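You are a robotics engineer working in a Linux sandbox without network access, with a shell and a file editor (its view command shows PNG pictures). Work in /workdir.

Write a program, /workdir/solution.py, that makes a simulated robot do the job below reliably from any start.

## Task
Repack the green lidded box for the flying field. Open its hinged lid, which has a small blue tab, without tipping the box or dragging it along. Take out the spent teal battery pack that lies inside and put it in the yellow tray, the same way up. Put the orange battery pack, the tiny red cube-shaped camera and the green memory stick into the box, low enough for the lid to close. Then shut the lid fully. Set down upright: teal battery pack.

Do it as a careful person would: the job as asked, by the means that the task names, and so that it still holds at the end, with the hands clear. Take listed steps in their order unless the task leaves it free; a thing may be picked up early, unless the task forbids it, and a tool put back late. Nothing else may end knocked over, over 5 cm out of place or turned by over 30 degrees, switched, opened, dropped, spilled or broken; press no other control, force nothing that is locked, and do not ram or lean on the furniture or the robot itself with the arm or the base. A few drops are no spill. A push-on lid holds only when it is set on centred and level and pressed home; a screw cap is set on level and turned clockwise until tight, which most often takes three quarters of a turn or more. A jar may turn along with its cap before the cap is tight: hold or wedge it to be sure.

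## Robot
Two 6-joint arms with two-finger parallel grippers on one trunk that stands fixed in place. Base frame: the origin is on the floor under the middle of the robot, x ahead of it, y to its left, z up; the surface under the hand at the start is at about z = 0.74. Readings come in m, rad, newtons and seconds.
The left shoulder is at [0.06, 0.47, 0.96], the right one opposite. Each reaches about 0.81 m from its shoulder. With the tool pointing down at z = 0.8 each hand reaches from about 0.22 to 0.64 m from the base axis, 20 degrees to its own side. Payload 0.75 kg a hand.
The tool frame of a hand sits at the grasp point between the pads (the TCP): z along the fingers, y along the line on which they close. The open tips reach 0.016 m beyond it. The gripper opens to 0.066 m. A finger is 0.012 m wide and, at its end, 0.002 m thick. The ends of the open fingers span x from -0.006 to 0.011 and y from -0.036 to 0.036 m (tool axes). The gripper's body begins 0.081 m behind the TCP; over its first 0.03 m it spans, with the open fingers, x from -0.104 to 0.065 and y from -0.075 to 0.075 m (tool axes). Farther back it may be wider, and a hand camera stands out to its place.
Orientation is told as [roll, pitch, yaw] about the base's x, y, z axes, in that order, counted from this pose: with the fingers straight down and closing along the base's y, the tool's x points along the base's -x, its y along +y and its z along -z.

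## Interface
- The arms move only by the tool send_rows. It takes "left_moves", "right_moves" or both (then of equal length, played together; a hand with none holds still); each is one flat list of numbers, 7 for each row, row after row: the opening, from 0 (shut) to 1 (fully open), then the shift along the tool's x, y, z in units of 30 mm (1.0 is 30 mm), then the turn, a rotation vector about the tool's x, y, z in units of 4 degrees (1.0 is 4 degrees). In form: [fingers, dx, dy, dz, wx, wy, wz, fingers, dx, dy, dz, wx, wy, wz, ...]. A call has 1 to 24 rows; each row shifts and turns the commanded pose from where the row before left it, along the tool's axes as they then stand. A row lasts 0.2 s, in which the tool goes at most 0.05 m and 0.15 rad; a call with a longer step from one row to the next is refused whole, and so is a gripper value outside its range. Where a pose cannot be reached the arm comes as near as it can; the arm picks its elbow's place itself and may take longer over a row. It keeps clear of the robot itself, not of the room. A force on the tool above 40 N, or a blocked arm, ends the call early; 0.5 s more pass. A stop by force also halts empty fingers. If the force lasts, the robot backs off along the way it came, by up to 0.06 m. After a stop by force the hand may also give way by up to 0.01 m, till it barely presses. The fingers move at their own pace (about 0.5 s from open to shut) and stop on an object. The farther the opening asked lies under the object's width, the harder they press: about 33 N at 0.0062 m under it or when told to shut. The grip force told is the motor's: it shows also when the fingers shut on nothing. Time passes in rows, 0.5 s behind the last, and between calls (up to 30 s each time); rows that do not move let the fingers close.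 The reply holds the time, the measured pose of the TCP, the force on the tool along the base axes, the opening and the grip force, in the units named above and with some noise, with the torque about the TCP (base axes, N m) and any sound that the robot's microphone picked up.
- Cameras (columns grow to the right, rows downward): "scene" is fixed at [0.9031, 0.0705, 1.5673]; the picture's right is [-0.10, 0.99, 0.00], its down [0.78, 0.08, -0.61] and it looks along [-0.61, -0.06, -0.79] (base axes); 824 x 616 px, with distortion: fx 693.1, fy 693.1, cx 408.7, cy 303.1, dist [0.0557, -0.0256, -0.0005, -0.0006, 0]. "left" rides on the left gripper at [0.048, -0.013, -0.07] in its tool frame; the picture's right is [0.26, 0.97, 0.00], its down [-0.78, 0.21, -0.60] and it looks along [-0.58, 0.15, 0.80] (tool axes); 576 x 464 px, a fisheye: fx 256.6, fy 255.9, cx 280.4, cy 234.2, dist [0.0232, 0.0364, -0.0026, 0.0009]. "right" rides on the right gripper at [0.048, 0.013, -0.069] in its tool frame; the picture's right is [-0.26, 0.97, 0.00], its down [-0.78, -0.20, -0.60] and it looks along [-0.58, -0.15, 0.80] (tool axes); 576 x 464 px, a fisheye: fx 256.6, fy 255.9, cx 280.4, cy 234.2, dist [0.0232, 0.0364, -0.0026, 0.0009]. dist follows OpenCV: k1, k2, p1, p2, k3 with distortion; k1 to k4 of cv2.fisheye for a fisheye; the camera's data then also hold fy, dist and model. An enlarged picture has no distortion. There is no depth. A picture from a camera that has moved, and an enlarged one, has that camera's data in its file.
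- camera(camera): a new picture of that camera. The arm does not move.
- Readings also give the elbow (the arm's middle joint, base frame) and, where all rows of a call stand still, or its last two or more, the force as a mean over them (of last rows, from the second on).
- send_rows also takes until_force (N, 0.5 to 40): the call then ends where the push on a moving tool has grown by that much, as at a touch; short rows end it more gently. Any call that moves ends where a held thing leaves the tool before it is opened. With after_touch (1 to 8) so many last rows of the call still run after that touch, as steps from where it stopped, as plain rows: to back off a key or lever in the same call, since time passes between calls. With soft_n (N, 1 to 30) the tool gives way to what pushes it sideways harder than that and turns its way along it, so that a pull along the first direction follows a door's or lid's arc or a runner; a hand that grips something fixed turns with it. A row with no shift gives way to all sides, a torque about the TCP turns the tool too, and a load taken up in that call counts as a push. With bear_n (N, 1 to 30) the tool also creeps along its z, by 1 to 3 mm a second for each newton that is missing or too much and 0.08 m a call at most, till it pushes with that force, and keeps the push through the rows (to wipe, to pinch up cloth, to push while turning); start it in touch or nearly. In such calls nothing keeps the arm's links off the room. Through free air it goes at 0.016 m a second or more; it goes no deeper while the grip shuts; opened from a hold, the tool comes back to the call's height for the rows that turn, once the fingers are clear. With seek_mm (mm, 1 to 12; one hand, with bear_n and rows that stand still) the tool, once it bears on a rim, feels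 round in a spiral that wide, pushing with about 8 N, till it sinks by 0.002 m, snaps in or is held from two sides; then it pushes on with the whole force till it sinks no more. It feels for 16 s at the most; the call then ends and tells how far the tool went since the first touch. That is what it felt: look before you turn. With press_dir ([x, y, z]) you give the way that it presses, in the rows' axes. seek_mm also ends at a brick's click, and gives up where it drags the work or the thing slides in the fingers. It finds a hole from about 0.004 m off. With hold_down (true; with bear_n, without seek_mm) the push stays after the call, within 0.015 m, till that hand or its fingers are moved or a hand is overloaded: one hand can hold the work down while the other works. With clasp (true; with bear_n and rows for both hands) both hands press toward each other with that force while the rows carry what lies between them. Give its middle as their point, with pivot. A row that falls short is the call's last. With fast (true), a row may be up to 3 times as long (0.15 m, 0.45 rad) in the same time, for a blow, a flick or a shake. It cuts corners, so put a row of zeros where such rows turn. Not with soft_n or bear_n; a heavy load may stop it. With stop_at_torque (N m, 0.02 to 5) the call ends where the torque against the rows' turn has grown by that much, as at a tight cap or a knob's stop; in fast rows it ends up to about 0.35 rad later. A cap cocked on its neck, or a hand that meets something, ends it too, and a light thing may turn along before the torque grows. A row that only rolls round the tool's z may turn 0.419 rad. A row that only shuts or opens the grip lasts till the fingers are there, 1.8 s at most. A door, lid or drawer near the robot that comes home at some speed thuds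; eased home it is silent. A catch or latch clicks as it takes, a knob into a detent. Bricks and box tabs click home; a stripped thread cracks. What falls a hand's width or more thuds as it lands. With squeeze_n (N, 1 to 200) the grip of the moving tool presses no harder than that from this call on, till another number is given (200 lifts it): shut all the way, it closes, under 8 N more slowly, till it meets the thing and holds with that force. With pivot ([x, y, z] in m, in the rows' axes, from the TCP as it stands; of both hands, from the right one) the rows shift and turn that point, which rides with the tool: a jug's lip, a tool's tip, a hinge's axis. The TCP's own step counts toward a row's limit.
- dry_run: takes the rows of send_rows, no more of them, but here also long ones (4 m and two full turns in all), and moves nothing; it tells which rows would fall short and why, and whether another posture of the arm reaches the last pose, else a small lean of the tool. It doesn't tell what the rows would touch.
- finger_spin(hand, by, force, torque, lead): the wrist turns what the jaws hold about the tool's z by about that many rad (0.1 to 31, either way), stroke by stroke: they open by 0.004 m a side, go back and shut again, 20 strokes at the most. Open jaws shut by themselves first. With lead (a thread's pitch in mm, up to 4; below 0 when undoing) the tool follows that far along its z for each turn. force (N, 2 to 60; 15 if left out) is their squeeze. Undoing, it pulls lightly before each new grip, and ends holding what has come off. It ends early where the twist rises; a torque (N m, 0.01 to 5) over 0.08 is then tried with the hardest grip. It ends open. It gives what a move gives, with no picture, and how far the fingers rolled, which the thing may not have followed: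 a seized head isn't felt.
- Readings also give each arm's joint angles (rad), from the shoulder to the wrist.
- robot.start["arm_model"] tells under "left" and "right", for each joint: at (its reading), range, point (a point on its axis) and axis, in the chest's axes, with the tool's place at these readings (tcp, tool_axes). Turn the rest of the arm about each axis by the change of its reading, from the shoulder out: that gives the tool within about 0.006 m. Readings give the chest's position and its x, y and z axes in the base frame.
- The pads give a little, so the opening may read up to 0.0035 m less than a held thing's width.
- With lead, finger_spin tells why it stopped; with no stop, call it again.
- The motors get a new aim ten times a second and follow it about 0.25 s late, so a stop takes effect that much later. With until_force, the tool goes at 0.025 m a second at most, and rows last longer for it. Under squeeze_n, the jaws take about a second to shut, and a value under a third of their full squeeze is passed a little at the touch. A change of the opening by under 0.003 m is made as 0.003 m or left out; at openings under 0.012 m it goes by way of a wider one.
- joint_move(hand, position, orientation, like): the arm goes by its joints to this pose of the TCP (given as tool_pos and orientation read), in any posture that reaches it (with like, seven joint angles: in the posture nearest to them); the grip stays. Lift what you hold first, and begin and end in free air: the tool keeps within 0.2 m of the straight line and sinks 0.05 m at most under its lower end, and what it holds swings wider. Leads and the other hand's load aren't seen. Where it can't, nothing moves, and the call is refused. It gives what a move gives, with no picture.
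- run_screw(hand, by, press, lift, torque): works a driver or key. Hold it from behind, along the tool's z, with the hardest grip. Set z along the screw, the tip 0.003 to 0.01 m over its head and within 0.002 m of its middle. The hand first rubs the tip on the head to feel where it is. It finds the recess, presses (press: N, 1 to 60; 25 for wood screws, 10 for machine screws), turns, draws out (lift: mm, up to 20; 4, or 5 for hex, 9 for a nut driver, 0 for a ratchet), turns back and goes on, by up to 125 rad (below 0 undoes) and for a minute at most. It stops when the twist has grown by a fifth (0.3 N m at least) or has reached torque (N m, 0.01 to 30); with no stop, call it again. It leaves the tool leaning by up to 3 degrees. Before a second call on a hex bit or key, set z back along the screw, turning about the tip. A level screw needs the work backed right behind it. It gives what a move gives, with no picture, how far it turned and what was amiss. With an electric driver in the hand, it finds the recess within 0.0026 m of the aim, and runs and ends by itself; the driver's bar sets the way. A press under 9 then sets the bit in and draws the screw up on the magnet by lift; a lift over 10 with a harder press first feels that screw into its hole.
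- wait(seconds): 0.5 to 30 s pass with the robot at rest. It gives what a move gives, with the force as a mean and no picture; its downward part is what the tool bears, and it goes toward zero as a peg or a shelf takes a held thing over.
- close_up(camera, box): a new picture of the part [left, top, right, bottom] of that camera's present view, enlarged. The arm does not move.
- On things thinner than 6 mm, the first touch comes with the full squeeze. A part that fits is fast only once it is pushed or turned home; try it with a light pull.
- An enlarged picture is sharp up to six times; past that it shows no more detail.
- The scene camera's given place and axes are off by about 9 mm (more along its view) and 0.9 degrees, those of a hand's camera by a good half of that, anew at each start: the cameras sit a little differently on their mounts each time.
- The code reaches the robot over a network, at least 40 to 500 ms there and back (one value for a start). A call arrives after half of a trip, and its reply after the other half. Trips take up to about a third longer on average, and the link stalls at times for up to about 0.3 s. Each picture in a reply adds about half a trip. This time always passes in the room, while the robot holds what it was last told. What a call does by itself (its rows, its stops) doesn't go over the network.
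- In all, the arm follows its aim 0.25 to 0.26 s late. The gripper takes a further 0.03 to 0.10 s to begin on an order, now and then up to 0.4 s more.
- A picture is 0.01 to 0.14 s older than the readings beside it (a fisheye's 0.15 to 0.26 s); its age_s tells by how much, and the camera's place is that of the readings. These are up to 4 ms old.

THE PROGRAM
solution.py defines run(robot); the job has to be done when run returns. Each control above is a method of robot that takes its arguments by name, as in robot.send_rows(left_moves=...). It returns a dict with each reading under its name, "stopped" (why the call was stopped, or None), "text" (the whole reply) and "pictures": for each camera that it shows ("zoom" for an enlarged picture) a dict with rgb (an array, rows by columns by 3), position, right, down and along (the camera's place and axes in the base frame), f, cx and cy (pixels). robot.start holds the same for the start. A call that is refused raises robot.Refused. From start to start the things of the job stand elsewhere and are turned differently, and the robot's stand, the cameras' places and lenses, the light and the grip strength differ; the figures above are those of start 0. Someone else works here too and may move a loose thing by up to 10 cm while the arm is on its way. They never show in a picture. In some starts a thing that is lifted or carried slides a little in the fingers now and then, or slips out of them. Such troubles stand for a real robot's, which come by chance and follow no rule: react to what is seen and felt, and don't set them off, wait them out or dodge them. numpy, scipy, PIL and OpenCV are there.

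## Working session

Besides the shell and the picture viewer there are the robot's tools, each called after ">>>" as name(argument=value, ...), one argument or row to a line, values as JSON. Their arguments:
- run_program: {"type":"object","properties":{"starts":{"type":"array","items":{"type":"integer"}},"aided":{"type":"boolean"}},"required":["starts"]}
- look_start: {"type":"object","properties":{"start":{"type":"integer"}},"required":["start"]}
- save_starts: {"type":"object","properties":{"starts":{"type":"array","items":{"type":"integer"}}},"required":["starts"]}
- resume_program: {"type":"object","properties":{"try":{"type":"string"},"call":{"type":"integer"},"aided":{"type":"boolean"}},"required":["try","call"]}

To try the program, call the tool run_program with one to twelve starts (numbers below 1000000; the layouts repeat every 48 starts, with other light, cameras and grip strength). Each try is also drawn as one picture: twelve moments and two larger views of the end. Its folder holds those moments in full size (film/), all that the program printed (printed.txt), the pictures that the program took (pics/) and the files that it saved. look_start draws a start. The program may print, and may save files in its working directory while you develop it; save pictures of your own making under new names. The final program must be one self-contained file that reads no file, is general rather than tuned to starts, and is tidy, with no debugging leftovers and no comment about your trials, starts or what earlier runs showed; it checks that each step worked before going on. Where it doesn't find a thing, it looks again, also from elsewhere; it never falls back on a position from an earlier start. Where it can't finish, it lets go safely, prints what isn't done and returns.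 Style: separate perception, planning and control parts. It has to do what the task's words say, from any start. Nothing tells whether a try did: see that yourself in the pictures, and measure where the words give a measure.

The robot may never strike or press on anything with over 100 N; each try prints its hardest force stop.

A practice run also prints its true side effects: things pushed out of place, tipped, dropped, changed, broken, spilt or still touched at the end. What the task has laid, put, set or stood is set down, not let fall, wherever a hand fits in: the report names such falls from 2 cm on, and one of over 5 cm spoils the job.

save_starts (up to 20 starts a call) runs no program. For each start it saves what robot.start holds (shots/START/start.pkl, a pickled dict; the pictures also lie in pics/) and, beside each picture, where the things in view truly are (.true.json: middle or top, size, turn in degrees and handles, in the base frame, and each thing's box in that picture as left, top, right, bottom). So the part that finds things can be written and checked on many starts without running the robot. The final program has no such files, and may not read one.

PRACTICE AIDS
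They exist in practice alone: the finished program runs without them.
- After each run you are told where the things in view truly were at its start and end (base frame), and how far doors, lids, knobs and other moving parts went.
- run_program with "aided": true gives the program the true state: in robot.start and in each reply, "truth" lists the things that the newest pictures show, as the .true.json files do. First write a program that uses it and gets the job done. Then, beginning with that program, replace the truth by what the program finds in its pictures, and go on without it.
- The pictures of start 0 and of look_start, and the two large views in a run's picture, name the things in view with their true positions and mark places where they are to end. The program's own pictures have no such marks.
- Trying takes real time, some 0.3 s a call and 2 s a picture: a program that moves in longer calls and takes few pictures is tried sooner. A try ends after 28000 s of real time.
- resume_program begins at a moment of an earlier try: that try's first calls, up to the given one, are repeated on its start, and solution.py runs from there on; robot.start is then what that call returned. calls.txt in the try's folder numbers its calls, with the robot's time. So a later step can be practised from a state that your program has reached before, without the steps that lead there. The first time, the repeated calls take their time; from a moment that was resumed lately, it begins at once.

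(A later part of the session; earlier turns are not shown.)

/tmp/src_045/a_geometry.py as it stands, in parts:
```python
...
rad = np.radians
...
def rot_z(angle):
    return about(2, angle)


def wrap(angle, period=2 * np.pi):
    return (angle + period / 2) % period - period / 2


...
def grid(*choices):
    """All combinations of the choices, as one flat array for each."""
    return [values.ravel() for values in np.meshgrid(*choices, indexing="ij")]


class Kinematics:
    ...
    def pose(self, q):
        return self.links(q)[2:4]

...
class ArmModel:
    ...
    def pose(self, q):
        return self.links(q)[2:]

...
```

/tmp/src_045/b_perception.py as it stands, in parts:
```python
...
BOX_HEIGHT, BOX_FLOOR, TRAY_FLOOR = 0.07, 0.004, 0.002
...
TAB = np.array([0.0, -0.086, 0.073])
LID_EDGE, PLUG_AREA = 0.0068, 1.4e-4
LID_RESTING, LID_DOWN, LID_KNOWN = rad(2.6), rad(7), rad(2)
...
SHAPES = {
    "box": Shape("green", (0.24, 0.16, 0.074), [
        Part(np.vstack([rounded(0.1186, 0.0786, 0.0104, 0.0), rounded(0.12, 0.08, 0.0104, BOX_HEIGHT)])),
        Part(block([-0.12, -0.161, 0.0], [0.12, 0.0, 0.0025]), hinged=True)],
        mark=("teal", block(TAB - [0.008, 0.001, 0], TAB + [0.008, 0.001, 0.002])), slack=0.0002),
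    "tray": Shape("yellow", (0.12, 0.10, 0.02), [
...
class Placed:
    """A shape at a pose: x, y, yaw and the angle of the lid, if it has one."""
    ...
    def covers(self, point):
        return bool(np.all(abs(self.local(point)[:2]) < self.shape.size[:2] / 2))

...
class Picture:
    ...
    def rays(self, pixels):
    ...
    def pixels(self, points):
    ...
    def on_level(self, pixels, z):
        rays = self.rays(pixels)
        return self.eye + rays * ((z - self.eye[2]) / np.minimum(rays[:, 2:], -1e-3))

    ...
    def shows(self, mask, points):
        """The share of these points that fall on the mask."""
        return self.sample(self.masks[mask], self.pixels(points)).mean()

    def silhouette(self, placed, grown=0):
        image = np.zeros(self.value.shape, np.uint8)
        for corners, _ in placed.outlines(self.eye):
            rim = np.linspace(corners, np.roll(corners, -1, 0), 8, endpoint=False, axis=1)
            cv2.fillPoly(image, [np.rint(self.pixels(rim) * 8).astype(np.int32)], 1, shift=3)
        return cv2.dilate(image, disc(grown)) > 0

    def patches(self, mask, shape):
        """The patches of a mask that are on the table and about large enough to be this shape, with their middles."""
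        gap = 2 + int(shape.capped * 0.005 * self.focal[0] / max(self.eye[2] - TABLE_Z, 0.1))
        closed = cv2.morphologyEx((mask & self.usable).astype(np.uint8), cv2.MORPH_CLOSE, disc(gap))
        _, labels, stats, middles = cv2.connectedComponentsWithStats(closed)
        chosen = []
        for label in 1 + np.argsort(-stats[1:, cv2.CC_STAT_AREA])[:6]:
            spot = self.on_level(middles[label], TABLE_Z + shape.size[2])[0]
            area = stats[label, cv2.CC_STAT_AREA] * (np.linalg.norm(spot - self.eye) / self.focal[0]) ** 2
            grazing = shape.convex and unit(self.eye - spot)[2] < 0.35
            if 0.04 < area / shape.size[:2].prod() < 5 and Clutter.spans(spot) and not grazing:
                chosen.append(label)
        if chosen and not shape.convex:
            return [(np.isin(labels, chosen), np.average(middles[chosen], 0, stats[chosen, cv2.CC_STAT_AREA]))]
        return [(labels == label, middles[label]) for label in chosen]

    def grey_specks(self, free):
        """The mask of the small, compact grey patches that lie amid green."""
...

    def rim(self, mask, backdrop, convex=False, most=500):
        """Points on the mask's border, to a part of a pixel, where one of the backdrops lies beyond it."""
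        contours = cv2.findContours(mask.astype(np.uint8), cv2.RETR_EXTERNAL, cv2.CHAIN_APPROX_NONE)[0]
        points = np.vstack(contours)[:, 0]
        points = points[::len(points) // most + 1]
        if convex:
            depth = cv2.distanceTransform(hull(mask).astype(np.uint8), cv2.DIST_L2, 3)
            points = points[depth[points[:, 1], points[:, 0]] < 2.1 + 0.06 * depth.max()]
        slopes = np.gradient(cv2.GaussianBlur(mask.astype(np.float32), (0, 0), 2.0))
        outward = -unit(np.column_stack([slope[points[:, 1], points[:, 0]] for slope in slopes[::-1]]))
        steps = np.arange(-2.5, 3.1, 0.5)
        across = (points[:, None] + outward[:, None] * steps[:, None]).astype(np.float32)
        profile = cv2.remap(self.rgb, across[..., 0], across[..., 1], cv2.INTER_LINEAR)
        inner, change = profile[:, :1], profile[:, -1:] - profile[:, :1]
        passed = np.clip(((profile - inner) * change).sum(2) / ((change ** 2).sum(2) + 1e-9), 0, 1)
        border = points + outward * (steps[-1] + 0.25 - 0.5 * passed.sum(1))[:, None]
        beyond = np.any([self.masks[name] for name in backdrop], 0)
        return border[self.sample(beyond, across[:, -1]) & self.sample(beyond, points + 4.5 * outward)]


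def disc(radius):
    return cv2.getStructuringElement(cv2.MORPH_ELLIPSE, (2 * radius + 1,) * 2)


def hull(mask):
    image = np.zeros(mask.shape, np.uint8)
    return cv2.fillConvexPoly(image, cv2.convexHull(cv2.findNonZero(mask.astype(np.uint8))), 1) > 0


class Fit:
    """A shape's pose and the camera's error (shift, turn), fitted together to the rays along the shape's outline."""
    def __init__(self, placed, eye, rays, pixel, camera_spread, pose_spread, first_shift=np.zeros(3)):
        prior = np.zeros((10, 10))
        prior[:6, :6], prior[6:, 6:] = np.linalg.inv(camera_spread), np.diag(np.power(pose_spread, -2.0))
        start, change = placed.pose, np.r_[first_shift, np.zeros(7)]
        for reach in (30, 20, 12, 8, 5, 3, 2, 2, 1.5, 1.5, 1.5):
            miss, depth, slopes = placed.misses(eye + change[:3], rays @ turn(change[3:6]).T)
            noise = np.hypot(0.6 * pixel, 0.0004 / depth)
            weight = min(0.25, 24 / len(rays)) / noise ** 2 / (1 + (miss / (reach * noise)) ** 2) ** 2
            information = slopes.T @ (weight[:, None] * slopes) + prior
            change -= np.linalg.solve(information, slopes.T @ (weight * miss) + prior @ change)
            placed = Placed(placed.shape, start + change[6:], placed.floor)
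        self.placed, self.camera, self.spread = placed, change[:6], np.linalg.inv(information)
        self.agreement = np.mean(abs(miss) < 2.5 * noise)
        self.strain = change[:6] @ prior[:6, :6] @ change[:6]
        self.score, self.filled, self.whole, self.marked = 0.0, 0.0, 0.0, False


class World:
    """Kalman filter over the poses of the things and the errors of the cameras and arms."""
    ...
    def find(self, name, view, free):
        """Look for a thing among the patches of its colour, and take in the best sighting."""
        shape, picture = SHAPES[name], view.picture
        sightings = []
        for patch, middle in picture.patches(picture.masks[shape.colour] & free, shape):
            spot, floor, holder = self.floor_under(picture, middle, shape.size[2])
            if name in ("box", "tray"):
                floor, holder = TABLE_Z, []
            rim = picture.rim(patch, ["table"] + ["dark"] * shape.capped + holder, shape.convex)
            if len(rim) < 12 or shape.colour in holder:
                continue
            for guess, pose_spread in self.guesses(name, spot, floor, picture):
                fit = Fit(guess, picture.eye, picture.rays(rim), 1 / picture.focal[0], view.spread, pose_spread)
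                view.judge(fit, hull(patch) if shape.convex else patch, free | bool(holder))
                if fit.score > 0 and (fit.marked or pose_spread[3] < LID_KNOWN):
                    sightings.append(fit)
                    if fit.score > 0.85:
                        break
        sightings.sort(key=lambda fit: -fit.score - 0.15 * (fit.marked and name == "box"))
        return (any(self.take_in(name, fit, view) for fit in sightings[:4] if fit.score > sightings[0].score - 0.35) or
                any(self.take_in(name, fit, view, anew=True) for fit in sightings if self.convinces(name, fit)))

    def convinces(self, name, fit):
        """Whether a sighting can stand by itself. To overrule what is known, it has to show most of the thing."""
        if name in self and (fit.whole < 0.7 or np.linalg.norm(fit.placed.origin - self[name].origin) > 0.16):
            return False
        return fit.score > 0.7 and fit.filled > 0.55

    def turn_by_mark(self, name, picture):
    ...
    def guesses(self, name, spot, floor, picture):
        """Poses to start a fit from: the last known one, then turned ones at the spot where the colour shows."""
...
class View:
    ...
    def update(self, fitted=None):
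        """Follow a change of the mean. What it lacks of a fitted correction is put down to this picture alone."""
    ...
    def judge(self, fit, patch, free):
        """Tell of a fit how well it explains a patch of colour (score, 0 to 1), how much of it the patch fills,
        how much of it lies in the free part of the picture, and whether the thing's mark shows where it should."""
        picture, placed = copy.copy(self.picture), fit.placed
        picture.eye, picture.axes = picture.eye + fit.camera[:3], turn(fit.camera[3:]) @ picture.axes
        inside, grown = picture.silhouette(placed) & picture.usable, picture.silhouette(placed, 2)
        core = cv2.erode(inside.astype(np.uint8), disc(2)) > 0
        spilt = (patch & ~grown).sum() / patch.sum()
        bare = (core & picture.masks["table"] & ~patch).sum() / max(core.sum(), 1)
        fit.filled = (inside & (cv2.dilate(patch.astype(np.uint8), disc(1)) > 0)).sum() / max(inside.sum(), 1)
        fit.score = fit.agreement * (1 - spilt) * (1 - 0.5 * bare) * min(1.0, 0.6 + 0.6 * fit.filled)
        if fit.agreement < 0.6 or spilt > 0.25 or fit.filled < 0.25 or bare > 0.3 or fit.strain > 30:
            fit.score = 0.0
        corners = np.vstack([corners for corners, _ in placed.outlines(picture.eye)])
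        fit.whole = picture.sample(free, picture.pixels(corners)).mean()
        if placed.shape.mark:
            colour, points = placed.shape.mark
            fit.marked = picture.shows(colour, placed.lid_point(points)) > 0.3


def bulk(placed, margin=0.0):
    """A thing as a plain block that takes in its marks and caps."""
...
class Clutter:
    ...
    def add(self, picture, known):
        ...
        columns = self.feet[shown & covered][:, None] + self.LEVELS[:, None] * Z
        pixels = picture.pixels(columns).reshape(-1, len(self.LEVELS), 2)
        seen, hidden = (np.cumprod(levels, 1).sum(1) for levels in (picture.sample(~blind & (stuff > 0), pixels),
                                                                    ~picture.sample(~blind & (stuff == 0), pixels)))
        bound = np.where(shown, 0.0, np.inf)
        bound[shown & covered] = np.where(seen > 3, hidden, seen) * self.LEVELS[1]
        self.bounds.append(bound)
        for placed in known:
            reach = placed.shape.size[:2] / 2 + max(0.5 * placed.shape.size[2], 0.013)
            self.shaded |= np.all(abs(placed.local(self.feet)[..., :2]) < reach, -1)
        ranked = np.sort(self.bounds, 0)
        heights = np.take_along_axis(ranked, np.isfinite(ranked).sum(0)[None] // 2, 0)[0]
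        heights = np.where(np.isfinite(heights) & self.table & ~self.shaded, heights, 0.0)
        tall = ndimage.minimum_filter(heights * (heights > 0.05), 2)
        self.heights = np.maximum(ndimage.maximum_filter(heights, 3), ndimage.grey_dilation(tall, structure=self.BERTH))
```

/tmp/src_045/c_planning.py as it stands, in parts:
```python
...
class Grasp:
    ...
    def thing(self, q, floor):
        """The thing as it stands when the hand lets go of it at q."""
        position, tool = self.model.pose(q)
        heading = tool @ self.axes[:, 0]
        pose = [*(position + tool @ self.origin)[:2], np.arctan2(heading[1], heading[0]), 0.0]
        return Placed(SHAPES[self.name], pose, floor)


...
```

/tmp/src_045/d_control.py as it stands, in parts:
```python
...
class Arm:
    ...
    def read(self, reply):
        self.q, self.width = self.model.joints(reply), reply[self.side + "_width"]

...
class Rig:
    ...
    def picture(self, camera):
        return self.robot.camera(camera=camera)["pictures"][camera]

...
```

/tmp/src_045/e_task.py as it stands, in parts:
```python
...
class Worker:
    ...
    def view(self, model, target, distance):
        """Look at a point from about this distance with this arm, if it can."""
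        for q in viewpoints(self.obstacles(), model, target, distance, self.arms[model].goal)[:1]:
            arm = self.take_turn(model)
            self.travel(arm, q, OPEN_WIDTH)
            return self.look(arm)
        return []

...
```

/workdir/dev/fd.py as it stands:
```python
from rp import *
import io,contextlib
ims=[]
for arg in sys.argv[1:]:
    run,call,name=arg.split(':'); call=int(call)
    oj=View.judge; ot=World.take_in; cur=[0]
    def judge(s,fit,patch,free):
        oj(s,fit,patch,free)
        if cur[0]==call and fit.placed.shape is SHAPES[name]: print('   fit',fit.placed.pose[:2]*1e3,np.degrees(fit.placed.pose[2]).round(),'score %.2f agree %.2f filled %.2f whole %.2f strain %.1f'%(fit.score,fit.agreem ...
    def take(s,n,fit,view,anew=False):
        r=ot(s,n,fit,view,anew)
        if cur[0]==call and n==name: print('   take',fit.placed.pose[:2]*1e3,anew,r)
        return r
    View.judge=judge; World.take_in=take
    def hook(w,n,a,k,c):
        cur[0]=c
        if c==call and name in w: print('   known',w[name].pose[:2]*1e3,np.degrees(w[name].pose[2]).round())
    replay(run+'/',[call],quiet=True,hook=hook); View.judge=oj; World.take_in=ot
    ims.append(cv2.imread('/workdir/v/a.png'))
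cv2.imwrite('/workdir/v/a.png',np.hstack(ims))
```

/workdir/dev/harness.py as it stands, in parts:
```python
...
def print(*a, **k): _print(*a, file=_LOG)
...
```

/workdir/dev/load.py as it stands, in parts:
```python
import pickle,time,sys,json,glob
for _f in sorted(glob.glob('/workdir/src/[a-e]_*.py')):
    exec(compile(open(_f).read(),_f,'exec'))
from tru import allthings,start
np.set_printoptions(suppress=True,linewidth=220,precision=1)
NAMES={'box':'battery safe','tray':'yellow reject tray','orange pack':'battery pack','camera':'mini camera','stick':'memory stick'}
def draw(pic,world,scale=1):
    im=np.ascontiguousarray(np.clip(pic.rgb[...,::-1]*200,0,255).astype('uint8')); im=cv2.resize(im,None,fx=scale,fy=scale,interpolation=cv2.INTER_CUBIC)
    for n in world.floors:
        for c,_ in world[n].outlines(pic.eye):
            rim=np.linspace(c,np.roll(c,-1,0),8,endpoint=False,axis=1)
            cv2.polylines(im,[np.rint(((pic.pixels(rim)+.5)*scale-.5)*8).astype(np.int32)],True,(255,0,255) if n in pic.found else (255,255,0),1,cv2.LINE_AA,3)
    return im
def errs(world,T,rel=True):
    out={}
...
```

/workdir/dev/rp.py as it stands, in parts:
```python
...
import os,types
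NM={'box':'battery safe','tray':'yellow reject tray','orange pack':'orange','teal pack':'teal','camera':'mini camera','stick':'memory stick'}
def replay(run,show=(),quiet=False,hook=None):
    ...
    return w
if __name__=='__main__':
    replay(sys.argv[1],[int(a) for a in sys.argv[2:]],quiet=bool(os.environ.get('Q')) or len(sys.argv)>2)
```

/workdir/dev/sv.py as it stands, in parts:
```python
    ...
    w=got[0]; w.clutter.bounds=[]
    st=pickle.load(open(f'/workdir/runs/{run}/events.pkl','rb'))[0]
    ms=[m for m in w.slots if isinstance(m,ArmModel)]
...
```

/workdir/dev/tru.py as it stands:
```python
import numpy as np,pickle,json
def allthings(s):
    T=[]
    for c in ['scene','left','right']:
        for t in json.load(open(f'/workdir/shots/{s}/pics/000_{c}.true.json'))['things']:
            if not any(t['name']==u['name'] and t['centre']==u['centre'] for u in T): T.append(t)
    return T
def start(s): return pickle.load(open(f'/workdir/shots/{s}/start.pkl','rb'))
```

View /workdir/v/a.png

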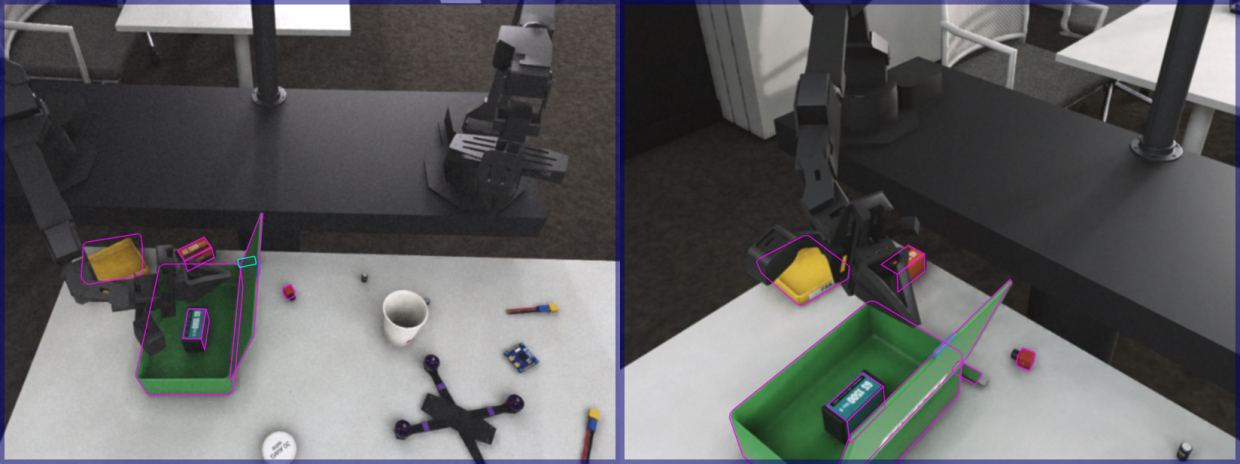

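```bash
cd /workdir && export OMP_NUM_THREADS=1 && python - <<'E'
p='src/b_perception.py'; s=open(p).read()
s=s.replace("""        self.score, self.filled, self.whole, self.marked = 0.0, 0.0, 0.0, False
""","""        self.score, self.filled, self.whole, self.marked, self.news = 0.0, 0.0, 0.0, False, True
""")
s=s.replace("""            for guess, pose_spread in self.guesses(name, spot, floor, picture):
                fit = Fit(guess, picture.eye, picture.rays(rim), 1 / picture.focal[0], view.spread, pose_spread)
                view.judge(fit, hull(patch) if shape.convex else patch, free | bool(holder))
""","""            patch = hull(patch) if shape.convex else patch
            news = name not in self or not shape.convex or max(picture.conflicts(self[name], patch)) > 0.12
            for guess, pose_spread in self.guesses(name, spot, floor, picture):
                fit = Fit(guess, picture.eye, picture.rays(rim), 1 / picture.focal[0], view.spread, pose_spread)
                fit.news = news
                view.judge(fit, patch, free | bool(holder))
""")
s=s.replace('''        """Whether a sighting can stand by itself. To overrule what is known, it has to show most of the thing."""
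        if name in self and (fit.whole < 0.7 or np.linalg.norm(fit.placed.origin - self[name].origin) > 0.16):
            return False
        return fit.score > 0.7 and fit.filled > 0.55
''','''        """Whether a sighting can stand by itself. To overrule what is known, it has to show most of the thing,
        and nearly all of it if the known pose explains the picture too."""
        if name in self and (fit.whole < 0.7 or np.linalg.norm(fit.placed.origin - self[name].origin) > 0.16):
            return False
        return fit.score > 0.7 and fit.filled > (0.55 if fit.news else 0.85)
''')
s=s.replace('''    def patches(self, mask, shape):''','''    def conflicts(self, placed, patch):
        """The share of a patch that lies outside a thing's outline, and of the outline in which bare table shows."""
        core = cv2.erode((self.silhouette(placed) & self.usable).astype(np.uint8), disc(2)) > 0
        spilt = (patch & ~self.silhouette(placed, 2)).sum() / patch.sum()
        return spilt, (core & self.masks["table"] & ~patch).sum() / max(core.sum(), 1)

    def patches(self, mask, shape):''')
s=s.replace('''        inside, grown = picture.silhouette(placed) & picture.usable, picture.silhouette(placed, 2)
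        core = cv2.erode(inside.astype(np.uint8), disc(2)) > 0
        spilt = (patch & ~grown).sum() / patch.sum()
        bare = (core & picture.masks["table"] & ~patch).sum() / max(core.sum(), 1)
''','''        inside, (spilt, bare) = picture.silhouette(placed) & picture.usable, picture.conflicts(placed, patch)
''')
s=s.replace("max(0.5 * placed.shape.size[2], 0.013)","np.clip(0.85 * placed.shape.size[2], 0.013, 0.04)")
open(p,'w').write(s)
E
cd dev; python fd.py 045_start91:97:tray 045_start67:89:tray | grep -v fit; python cm.py 045_start71:14,150 044_start36:14 044_start46:14 044_start37:14 045_start57:14; cd ..; grep -c "see " runs/045*/log.txt | head -3; python - <<'E'
import glob,re
# sightings with large errors relative to the box, over recent runs
for f in sorted(glob.glob('/workdir/runs/04[1-5]*/log.txt')):
    for l in open(f):
        if ' see ' in l and not l.startswith('[0]'):
            for n,x,y,a in re.findall(r'(\w{3})\((-?\d+),(-?\d+),(-?\d+)\)',l):
                if n!='cam' and abs(int(a))>9 or n=='cam' and 9<abs(int(a))%90<81: print(f.split('/')[-2],l.split()[0],l.split()[2],n,x,y,a,end=' ; ')
E
```

```text
   known [ 269.1 -297.7] 126.0
   take [ 245.9 -303.1] False False
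045_start91/ 97 scene  box(-0,-3,-1)lid108.3/106.9 ora(-0,1,-1) tea(1,1,-2) cam(2,1,-1)
   known [ 357.7 -294.6] -4.0
   take [ 367.5 -305.8] False False
   take [ 367.  -318.5] False False
   take [ 366.7 -318.6] False False
   take [ 357.4 -308.1] False False
045_start67/ 89 scene  box(3,2,-0)lid107.8/107.2 ora(-2,-3,-1) tea(-1,3,0) sti(0,-8,0) cam(-1,-2,2)
runs/045_start48/log.txt:45
runs/045_start51/log.txt:41
runs/045_start52/log.txt:36
041_start23 [78] scene ora -8 17 58 ; 041_start26 [308] scene ora 9 -1 15 ; 042_start34 [231] scene ora 11 -2 17 ; 042_start37 [17] right cam -2 -14 -50 ; 042_start37 [73] right cam -2 -6 -50 ; 042_start37 [78] scene cam -3 -6 -49 ; 042_start37 [87] scene cam -2 -6 -48 ; 042_start37 [241] scene sti -1 17 85 ; 042_start37 [242] scene sti -1 17 85 ; 042_start39 [21] right ora -8 7 18 ; 043_start46 [226] right cam 0 8 10 ; 044_start37 [17] right cam -2 -13 -50 ; 044_start37 [73] right cam -2 -5 -49 ; 044_start37 [78] scene cam -2 -5 -49 ; 044_start37 [89] scene cam -2 -5 -48 ; 044_start39 [21] right ora -9 7 21 ; 044_start39 [68] right ora -8 7 19 ; 044_start40 [219] scene cam -2 8 -11 ; 045_start67 [89] scene tra 12 -10 89 ; 045_start67 [103] right tra 12 -12 90 ; 045_start71 [90] right ora 5 6 13 ; 045_start91 [97] scene tra -26 -9 -24 ; 045_start91 [220] scene ora 12 -8 -14 ; 
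```

View /workdir/v/a.png

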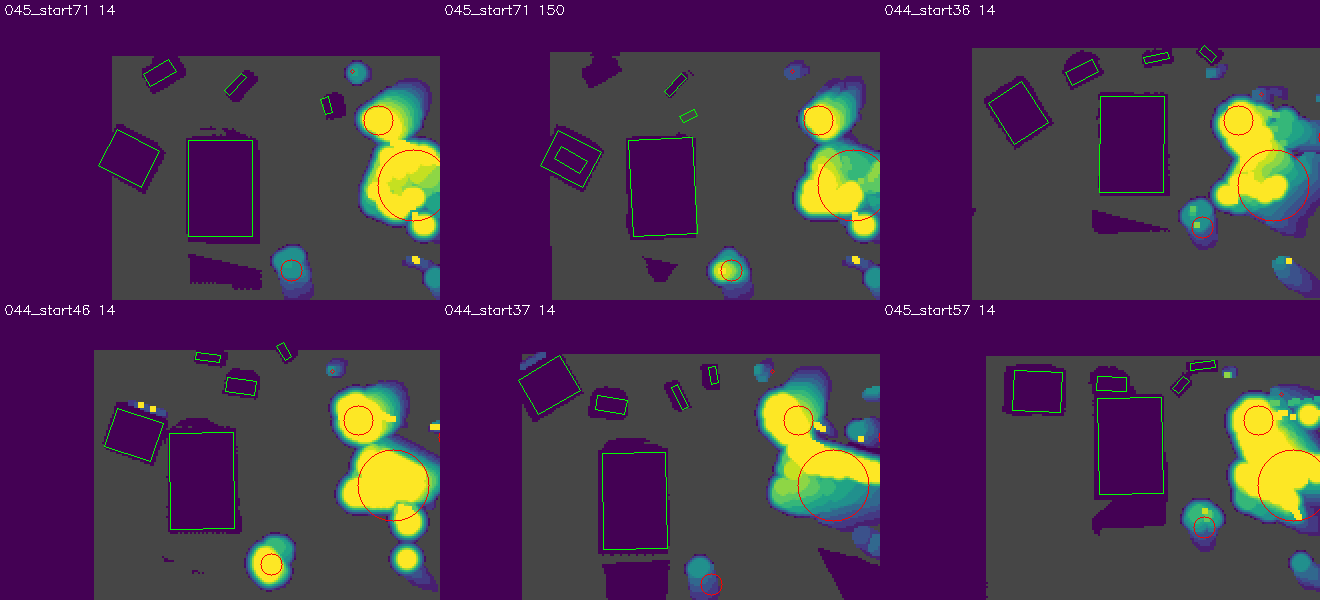

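```bash
cd /workdir/dev && export OMP_NUM_THREADS=1; cat > rd.py <<'E'
# replay diff: rd.py RUN_startS ...
from rp import *
import io,contextlib,re
for run in sys.argv[1:]:
    buf=io.StringIO()
    with contextlib.redirect_stdout(buf): replay(run+'/',[])
    new=[l for l in buf.getvalue().split('\n') if l]
    old=[l.rstrip() for l in open(f'/workdir/runs/{run}/log.txt') if re.match(r'\[\d+\] see ',l)]
    out=[]
    for a,b in zip(old,new):
        A,B=(set(re.findall(r' (\w{3})[(?]',x)) for x in (a,b))
        if A!=B: out.append('%s%s -%s +%s'%(a.split()[0],a.split()[2][0],','.join(A-B),','.join(B-A)))
    print(run,'; '.join(out),flush=True)
E
R=$(ls ../runs | grep -E '^04[2345]_'); (python rd.py $(echo "$R" | awk 'NR%2') > /tmp/r0.txt 2>&1 & python rd.py $(echo "$R" | awk 'NR%2==0') > /tmp/r1.txt 2>&1; wait); cat /tmp/r0.txt /tmp/r1.txt | sort | awk 'NF>1'
```

```text
042_start34 [231]s -ora +
042_start39 [21]r -ora +
044_start39 [21]r -ora +; [68]r -ora +; [85]s - +ora; [172]l -box +
044_start40 [130]r -cam +
045_start48 [98]r -ora +
045_start67 [89]s -tra +
045_start71 [90]r -ora +; [96]s - +ora
045_start91 [97]s -tra +; [112]r - +tra; [123]r - +tra; [168]r - +tra; [180]r - +tra; [220]s -ora +
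```

```bash
cd /workdir/dev && export OMP_NUM_THREADS=1; cat > sk.py <<'E'
# collect pictures with the stick in the box
from rp import *
import io,contextlib
for run in sys.argv[1:]:
    st,ev=pickle.load(open(f'/workdir/runs/{run}/events.pkl','rb')); out=[]
    old=World.observe; cur={}
    def obs(s,*a,**k):
        p=old(s,*a,**k); T=cur['T']; t=T.get('memory stick'); b=T.get('battery safe')
        if t and 'box' in s and s['box'].pose[3]>1.5 and abs(t['centre'][2]-0.748)<0.001:
            p2=copy.copy(p); p2.rgb=p.rgb.astype(np.float16); out.append(dict(run=run,call=cur['c'],pic=p2,things={n:(s[n].pose.copy(),s.floors[n]) for n in s.floors},true=t,truebox=b))
        return p
    World.observe=obs
    E=iter(ev)
    def hook(w,n,a,k,c): e=next(E); cur.update(T=e[3],c=c)
    with contextlib.redirect_stdout(io.StringIO()): replay(run+'/',[],quiet=True,hook=hook)
    World.observe=old
    pickle.dump(out,open(f'/tmp/sk_{run}.pkl','wb'))
E
R=$(ls ../runs | grep -E '^04[245]_'); (python sk.py $(echo "$R" | awk 'NR%2') & python sk.py $(echo "$R" | awk 'NR%2==0'); wait); cat > sk2.py <<'E'
from load import *
D=[d for f in sorted(glob.glob('/tmp/sk_*.pkl')) for d in pickle.load(open(f,'rb'))]
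for d in D:
    d['pic'].rgb=d['pic'].rgb.astype(np.float32); d['box']=Placed(SHAPES['box'],*d['things']['box'])
    d['c']=np.array(d['true']['centre'])+np.r_[d['box'].pose[:2]-d['truebox']['centre'][:2],0]; d['yaw']=rad(d['true']['yaw'])
if __name__=='__main__':
    ims=[]
    for d in D:
        p=d['pic']
        if not p.fisheye: continue
        x,y=np.meshgrid(np.arange(-0.045,0.045,0.0005),np.arange(-0.035,0.035,0.0005))
        pts=d['c']*[1,1,0]+np.stack([x,y,0*x+0.751],-1)@rot_z(d['yaw']).T; px=p.pixels(pts).reshape(*x.shape,2).astype(np.float32)
        im=np.clip(cv2.remap(p.rgb,px[...,0],px[...,1],cv2.INTER_LINEAR)[...,::-1]*300,0,255).astype('uint8').copy()
        cv2.putText(im,'%s %d %.0f'%(d['run'][9:],d['call'],np.linalg.norm(p.eye-d['c'])*100),(2,10),0,.4,(255,255,255)); ims.append(im)
    print(len(D),len(ims))
    while len(ims)%8: ims.append(0*ims[0])
    cv2.imwrite('/workdir/v/a.png',np.vstack([np.hstack(ims[i:i+8]) for i in range(0,len(ims),8)]))
E
python sk2.py
```

```text
66 34
```

View /workdir/v/a.png

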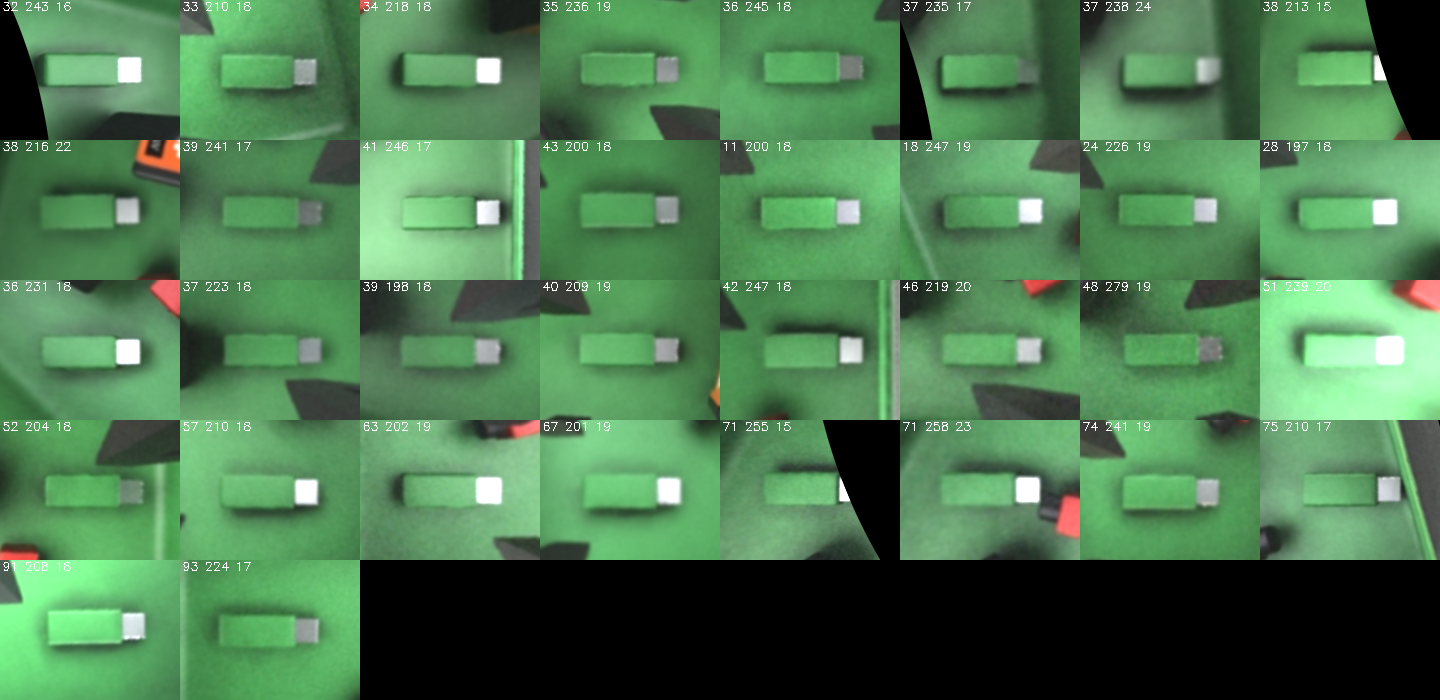

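```bash
cd /workdir && export OMP_NUM_THREADS=1 && python - <<'E'
p='src/b_perception.py'; s=open(p).read()
s=s.replace("LID_EDGE, PLUG_AREA = 0.0068, 1.4e-4","LID_EDGE, PLUG_AREA, PLUG_OFFSET = 0.0068, 1.4e-4, 0.0245")
s=s.replace('''    def rim(self, mask, backdrop''','''    def stick_heading(self, plug):
        """The yaw of a stick whose plug shows at this point: its body is lighter than the shade along both sides."""
        yaws, aside = grid(rad(np.arange(0, 360, 2)), [0.0, -0.0012, 0.0012])
        along, across = np.meshgrid(np.arange(-0.04, -0.009, 0.002), [-0.0105, -0.0062, 0.0062, 0.0105])
        lines = np.stack([along, across, 0 * along + 0.0015], -1).reshape(-1, 3) + aside[:, None, None] * Y
        pixels = self.pixels(plug + lines @ np.swapaxes(rot_z(yaws), 1, 2)).reshape(len(yaws), -1, 2).astype(np.float32)
        light = np.log(cv2.remap(self.value, pixels[..., 0], pixels[..., 1], cv2.INTER_LINEAR) + 0.01)
        light = light.reshape(len(yaws), 4, -1)
        contrast = np.clip(light[:, 1:3] - light[:, ::3], -0.25, 0.25).mean(2).min(1)
        return yaws[contrast.argmax()], contrast.max()

    def rim(self, mask, backdrop''')
open(p,'w').write(s)
E
cd dev; cat > t.py <<'E'
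from sk2 import *
for d in D:
    p=d['pic']; box=d['box']; floor=0.744; shape=SHAPES['stick']
    others=[p.silhouette(bulk(Placed(SHAPES[n],*v)),1) for n,v in d['things'].items() if n not in('box','stick')]
    specks=p.grey_specks(p.usable&~np.any(others,0)); _,_,stats,mid=cv2.connectedComponentsWithStats(specks.astype(np.uint8)); r='-'
    for label in 1+np.argsort(-stats[1:,4])[:12]:
        spot,mouth=(p.on_level(mid[label],floor+z)[0] for z in(0.7*0.008,BOX_HEIGHT)); size=stats[label,4]*(np.linalg.norm(spot-p.eye)/p.focal[0])**2
        if box.covers(spot) and box.covers(mouth) and 0.3<size/PLUG_AREA<3:
            yaw,c=p.stick_heading(spot); body=spot-rot_z(yaw)@X*PLUG_OFFSET; true=d['c']-rot_z(d['yaw'])@X*0.006
            r='%.0f/%.2f/%s'%(np.degrees(wrap(yaw-d['yaw'])),c,(((body-true)@rot_z(d['yaw']))[:2]*1e3).round().astype(int).tolist()); break
    if r!='-': print(d['run'][9:],d['call'],'hand' if p.fisheye else 'scene',r,end=' | ')
E
python t.py
```

```text
32 243 hand -1/0.24/[2, 0] | 32 246 scene 1/0.22/[1, -1] | 33 210 hand -1/0.25/[-1, 1] | 34 218 hand -1/0.25/[2, 0] | 34 221 scene -1/0.24/[1, 0] | 35 236 hand 1/0.24/[0, -1] | 35 239 scene -1/0.16/[1, 1] | 36 245 hand 0/0.25/[2, -1] | 36 248 scene 0/0.23/[2, 1] | 37 241 scene 0/0.15/[0, -1] | 37 242 scene 0/0.14/[0, -1] | 38 216 hand -3/0.25/[0, 1] | 38 219 scene 1/0.24/[2, 0] | 39 241 hand 2/0.24/[2, 0] | 41 246 hand 1/0.15/[1, 1] | 43 200 hand -3/0.25/[0, 1] | 43 203 scene -3/0.25/[1, 1] | 11 200 hand -4/0.25/[0, 2] | 11 203 scene 2/0.16/[0, -1] | 18 247 hand -4/0.15/[2, 2] | 18 250 scene 0/0.22/[1, 0] | 24 226 hand -2/0.24/[-1, 1] | 24 229 scene 0/0.17/[0, 0] | 28 197 hand -1/0.22/[-1, 1] | 28 200 scene -3/0.20/[0, 2] | 36 231 hand 1/0.24/[0, 0] | 36 234 scene 1/0.24/[-1, 1] | 37 223 hand 1/0.24/[1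, 0] | 39 198 hand 4/0.25/[0, -1] | 40 209 hand 1/0.23/[0, -1] | 40 211 scene 1/0.20/[1, 2] | 42 247 hand -4/0.25/[2, 2] | 46 219 hand 1/0.24/[1, 0] | 46 222 scene -3/0.22/[1, 4] | 48 279 hand -2/0.25/[2, 0] | 48 282 scene 0/0.16/[2, -2] | 51 239 hand 2/0.23/[2, -1] | 51 242 scene 2/0.18/[1, -1] | 52 204 hand 0/0.24/[2, 1] | 57 210 hand 1/0.23/[-1, 0] | 63 202 hand -4/0.17/[1, 2] | 63 205 scene 0/0.16/[1, -2] | 67 201 hand -1/0.19/[1, 1] | 67 204 scene -3/0.24/[0, 1] | 71 258 hand -3/0.23/[-2, 0] | 71 261 scene -1/0.21/[1, 1] | 74 241 hand -3/0.25/[0, 2] | 74 244 scene 1/0.13/[0, 0] | 75 210 hand -1/0.14/[1, 0] | 91 208 hand -2/0.25/[3, -1] | 91 211 scene -4/0.17/[2, 0] | 93 224 hand 1/0.21/[0, 0] | 93 227 scene 1/0.18/[1, -3] | 
```

```bash
cd /workdir && ls && cat mk.sh && wc -l src/*.py && cat src/a_geometry.py
```

```text
__pycache__
dev
mk.sh
mont.py
pics
runs
shots
solution.py
src
start0
summ.py
v
#!/bin/bash
# mk.sh dev [override.py] | final
cd /workdir
if [ "$1" = final ]; then cat src/[a-e]_*.py | grep -v '^ *trace(' > solution.py; else cat src/[a-e]_*.py $2 dev/harness.py > solution.py; fi
python -m py_compile solution.py && wc -l solution.py
   214 src/a_geometry.py
   734 src/b_perception.py
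   640 src/c_planning.py
   132 src/d_control.py
   547 src/e_task.py
  2267 total
import copy
import functools

import cv2
import numpy as np
from scipy import ndimage
from scipy.spatial.transform import Rotation

# ----------------------------------------------------------------------------
# Geometry
# ----------------------------------------------------------------------------

X, Y, Z = np.eye(3)
DOWN = np.diag([-1.0, 1.0, -1.0])
rad = np.radians


def unit(v):
    v = np.asarray(v, float)
    return v / (np.linalg.norm(v, axis=-1, keepdims=True) + 1e-12)


def turn(vector):
    """Rotation matrix of a rotation vector."""
    return Rotation.from_rotvec(np.asarray(vector, float)).as_matrix()


def turn_vector(matrix):
    return Rotation.from_matrix(matrix).as_rotvec()


def about(axis, angle):
    """Rotation matrices about the base axis number `axis`, for any array of angles."""
    angle = np.asarray(angle, float)
    i, j = (axis + 1) % 3, (axis + 2) % 3
    m = np.zeros(angle.shape + (3, 3))
    m[..., axis, axis] = 1.0
    m[..., i, i] = m[..., j, j] = np.cos(angle)
    m[..., j, i] = np.sin(angle)
    m[..., i, j] = -m[..., j, i]
    return m


def rot_x(angle):
    return about(0, angle)


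def rot_y(angle):
    return about(1, angle)


def rot_z(angle):
    return about(2, angle)


def wrap(angle, period=2 * np.pi):
    return (angle + period / 2) % period - period / 2


def frame(z_axis, y_hint):
    """Tool axes with the given z and a y as near to the hint as can be."""
    z = unit(z_axis)
    y = unit(y_hint - z * (z @ y_hint))
    return np.column_stack([np.cross(y, z), y, z])


def block(low, high):
    """The corners of an upright block."""
    return np.array([[x, y, z] for x in (low[0], high[0]) for y in (low[1], high[1]) for z in (low[2], high[2])])


def rounded(half_x, half_y, radius, z):
    """The corners of a level rectangle with rounded corners."""
    return np.array([[sx * (half_x - radius * (1 - np.cos(a))), sy * (half_y - radius * (1 - np.sin(a))), z]
                     for sx in (-1, 1) for sy in (-1, 1) for a in np.linspace(0, np.pi / 2, 4)])


def grid(*choices):
    """All combinations of the choices, as one flat array for each."""
    return [values.ravel() for values in np.meshgrid(*choices, indexing="ij")]


class Kinematics:
    """Nominal model of one arm. Joints: waist, shoulder, elbow, forearm roll, wrist pitch, wrist roll."""

    REAL = [0, 1, 3, 4, 5, 6]

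    def __init__(self, start, side):
        model = start["arm_model"][side]
        mirror = np.sign(model["axis"][0][2])
        self.signs = np.array([mirror, 1, 1, mirror, 1, mirror])
        shoulder, elbow, wrist = (np.array(model["point"][i]) for i in (1, 3, 5))
        self.shoulder = shoulder + start["chest position"]
        self.upper = np.linalg.norm(elbow - shoulder)
        self.fore = np.linalg.norm(wrist - elbow)
        self.hand = np.linalg.norm(np.array(model["tcp"]) - wrist)
        heading = rot_z(mirror * model["at"][0]) @ X
        self.crook = np.arctan2((elbow - shoulder) @ heading, (elbow - shoulder)[2]) - model["at"][1]
        self.low, self.high = np.array(model["range"], float)[self.REAL].T

    def from_reading(self, angles):
        return np.array(angles)[self.REAL] * self.signs

    def to_reading(self, q):
        return [float(v) for v in np.insert(q * self.signs, 2, 0.0)]

    def links(self, q):
        """Elbow, wrist, TCP, tool axes and joint axes, for any array of joint vectors."""
        q = np.asarray(q, float)
        waist = rot_z(q[..., 0])
        elbow = self.shoulder + self.upper * (waist @ rot_y(q[..., 1] + self.crook))[..., 2]
        fore = waist @ rot_y(q[..., 1] + q[..., 2]) @ rot_z(q[..., 3])
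        wrist = elbow + self.fore * fore[..., 2]
        tool = fore @ rot_y(q[..., 4]) @ rot_z(q[..., 5])
        axes = np.stack([waist[..., 2], waist[..., 1], waist[..., 1], fore[..., 2], fore[..., 1], tool[..., 2]], -2)
        return elbow, wrist, wrist + self.hand * tool[..., 2], tool, axes

    def pose(self, q):
        return self.links(q)[2:4]

    def jacobian(self, q):
        elbow, wrist, tcp, _, axes = self.links(q)
        pivots = np.array([self.shoulder, self.shoulder, elbow, wrist, wrist, wrist])
        return np.vstack([np.cross(axes, tcp - pivots).T, axes.T])

    def weight(self, q):
        """Rough torque (N m) of the arm's own weight about each joint."""
        elbow, wrist, _, tool, axes = self.links(q)
        hand = wrist + 0.08 * tool[..., 2] - 0.01 * tool[..., 0]
        masses = [(1, 0.8, (self.shoulder + elbow) / 2), (2, 0.8, (elbow + wrist) / 2), (5, 0.9, hand)]
        pivots = [self.shoulder, self.shoulder, elbow, wrist, wrist, wrist]
        torque = np.zeros(np.shape(q))
        for i in range(1, 6):
            lever = sum(mass * (centre - pivots[i]) for last, mass, centre in masses if last >= i)
            torque[..., i] = 9.8 * (lever[..., 0] * axes[..., i, 1] - lever[..., 1] * axes[..., i, 0])
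        return torque

    def solve(self, position, tool):
        """Elbow-up, wrist-down joint vectors for any array of poses; NaN where out of reach."""
        reach = position - self.hand * tool[..., 2] - self.shoulder
        cosine = ((reach ** 2).sum(-1) - self.upper ** 2 - self.fore ** 2) / (2 * self.upper * self.fore)
        bend = np.arccos(np.where(abs(cosine) <= 1, cosine, np.nan))
        waist = np.arctan2(reach[..., 1], reach[..., 0])
        lift = np.arctan2(np.hypot(reach[..., 0], reach[..., 1]), reach[..., 2])
        lift = lift - np.arctan2(self.fore * np.sin(bend), self.upper + self.fore * cosine)
        m = np.swapaxes(rot_z(waist) @ rot_y(lift + bend), -1, -2) @ tool
        return np.stack([waist, lift - self.crook, bend + self.crook, np.arctan2(m[..., 1, 2], m[..., 0, 2]),
                         np.arccos(np.clip(m[..., 2, 2], -1, 1)), np.arctan2(m[..., 2, 1], -m[..., 2, 0])], -1)


class ArmModel:
    """Where an arm truly is at given joint readings, by the errors that the pictures have shown so far."""

    OFFSET, FLEX, BASE, CAMERA = slice(0, 6), slice(6, 12), slice(12, 15), slice(15, 21)
    SPREAD = np.r_[[0.04] * 6, [0.006] * 6, [0.003] * 3, [0.0045] * 3, [0.007] * 3]

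    def __init__(self, start, side):
        self.side, self.kin = side, Kinematics(start, side)
        self.errors = np.zeros(len(self.SPREAD))

    def joints(self, reply):
        """The joint readings, sharpened by the steadier reading of the tool's pose."""
        q = self.kin.from_reading(reply[self.side + "_joint angles"])
        position, tool = self.kin.pose(q)
        told = Rotation.from_euler("xyz", reply[self.side + "_orientation"]).as_matrix() @ DOWN
        miss = np.r_[reply[self.side + "_tool_pos"] - position, turn_vector(told @ tool.T)]
        jac = self.kin.jacobian(q)
        return q + jac.T @ np.linalg.solve(jac @ jac.T + np.diag([0.01] * 3 + [0.1] * 3), miss)

    def bend(self, q):
        return self.errors[self.OFFSET] + self.errors[self.FLEX] * self.kin.weight(q)

    def links(self, q):
        """Elbow, wrist, TCP and tool axes, for any array of joint readings."""
        elbow, wrist, tcp, tool, _ = self.kin.links(q + self.bend(q))
        base = self.errors[self.BASE]
        return elbow + base, wrist + base, tcp + base, tool

    def pose(self, q):
        return self.links(q)[2:]

    def solve(self, position, tool):
        """Joint readings at which the tool has these poses; NaN where the arm cannot take one."""
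        q = self.kin.solve(position - self.errors[self.BASE], tool)
        q = q - self.bend(q)
        within = np.all((q > self.kin.low + 0.04) & (q < self.kin.high - 0.04), -1) & (q[..., 4] > 0.15)
        return np.where(within[..., None], q, np.nan)

    def through(self, positions, tools):
        """Joint path through a run of poses, or None if the arm cannot follow them smoothly."""
        path = self.solve(positions, tools)
        return path if np.isfinite(path).all() and np.all(abs(np.diff(path, axis=0)) < 0.7) else None

    def line(self, q, position, tool=None, step=0.02):
        """Joint path from q on which the tool goes straight to a pose, or None if the arm cannot follow."""
        begin, axes = self.pose(q)
        swing = np.zeros(3) if tool is None else turn_vector(tool @ axes.T)
        count = int(max(np.linalg.norm(position - begin), 0.2 * np.linalg.norm(swing)) / step - 1e-6) + 1
        shares = np.arange(1, count + 1)[:, None] / count
        path = self.through(begin + shares * (position - begin), turn(shares * swing) @ axes)
        return path if path is not None and np.all(abs(path[0] - q) < 0.7) else None

    def steer(self, q, tip, shift, roll, weights):
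        """Joints at which the wrist has rolled and a point of the tool is shifted, as nearly as the weights ask.
        The shoulder and the elbow, whose friction is great, stay as they are."""
        light, change = [0, 3, 4], np.r_[np.zeros(5), roll]
        position, tool = self.pose(q)
        target = position + tool @ tip + shift
        for _ in range(4):
            (position, tool), jac = self.pose(q + change), self.kin.jacobian(q + change)[:, light]
            slopes = weights @ (jac[:3] + np.cross(jac[3:].T, tool @ tip).T)
            miss = weights @ (target - position - tool @ tip) + slopes @ change[light]
            change[light] = np.linalg.solve(slopes.T @ slopes + 5e-4 * np.eye(3), slopes.T @ miss)
        return q + change
```

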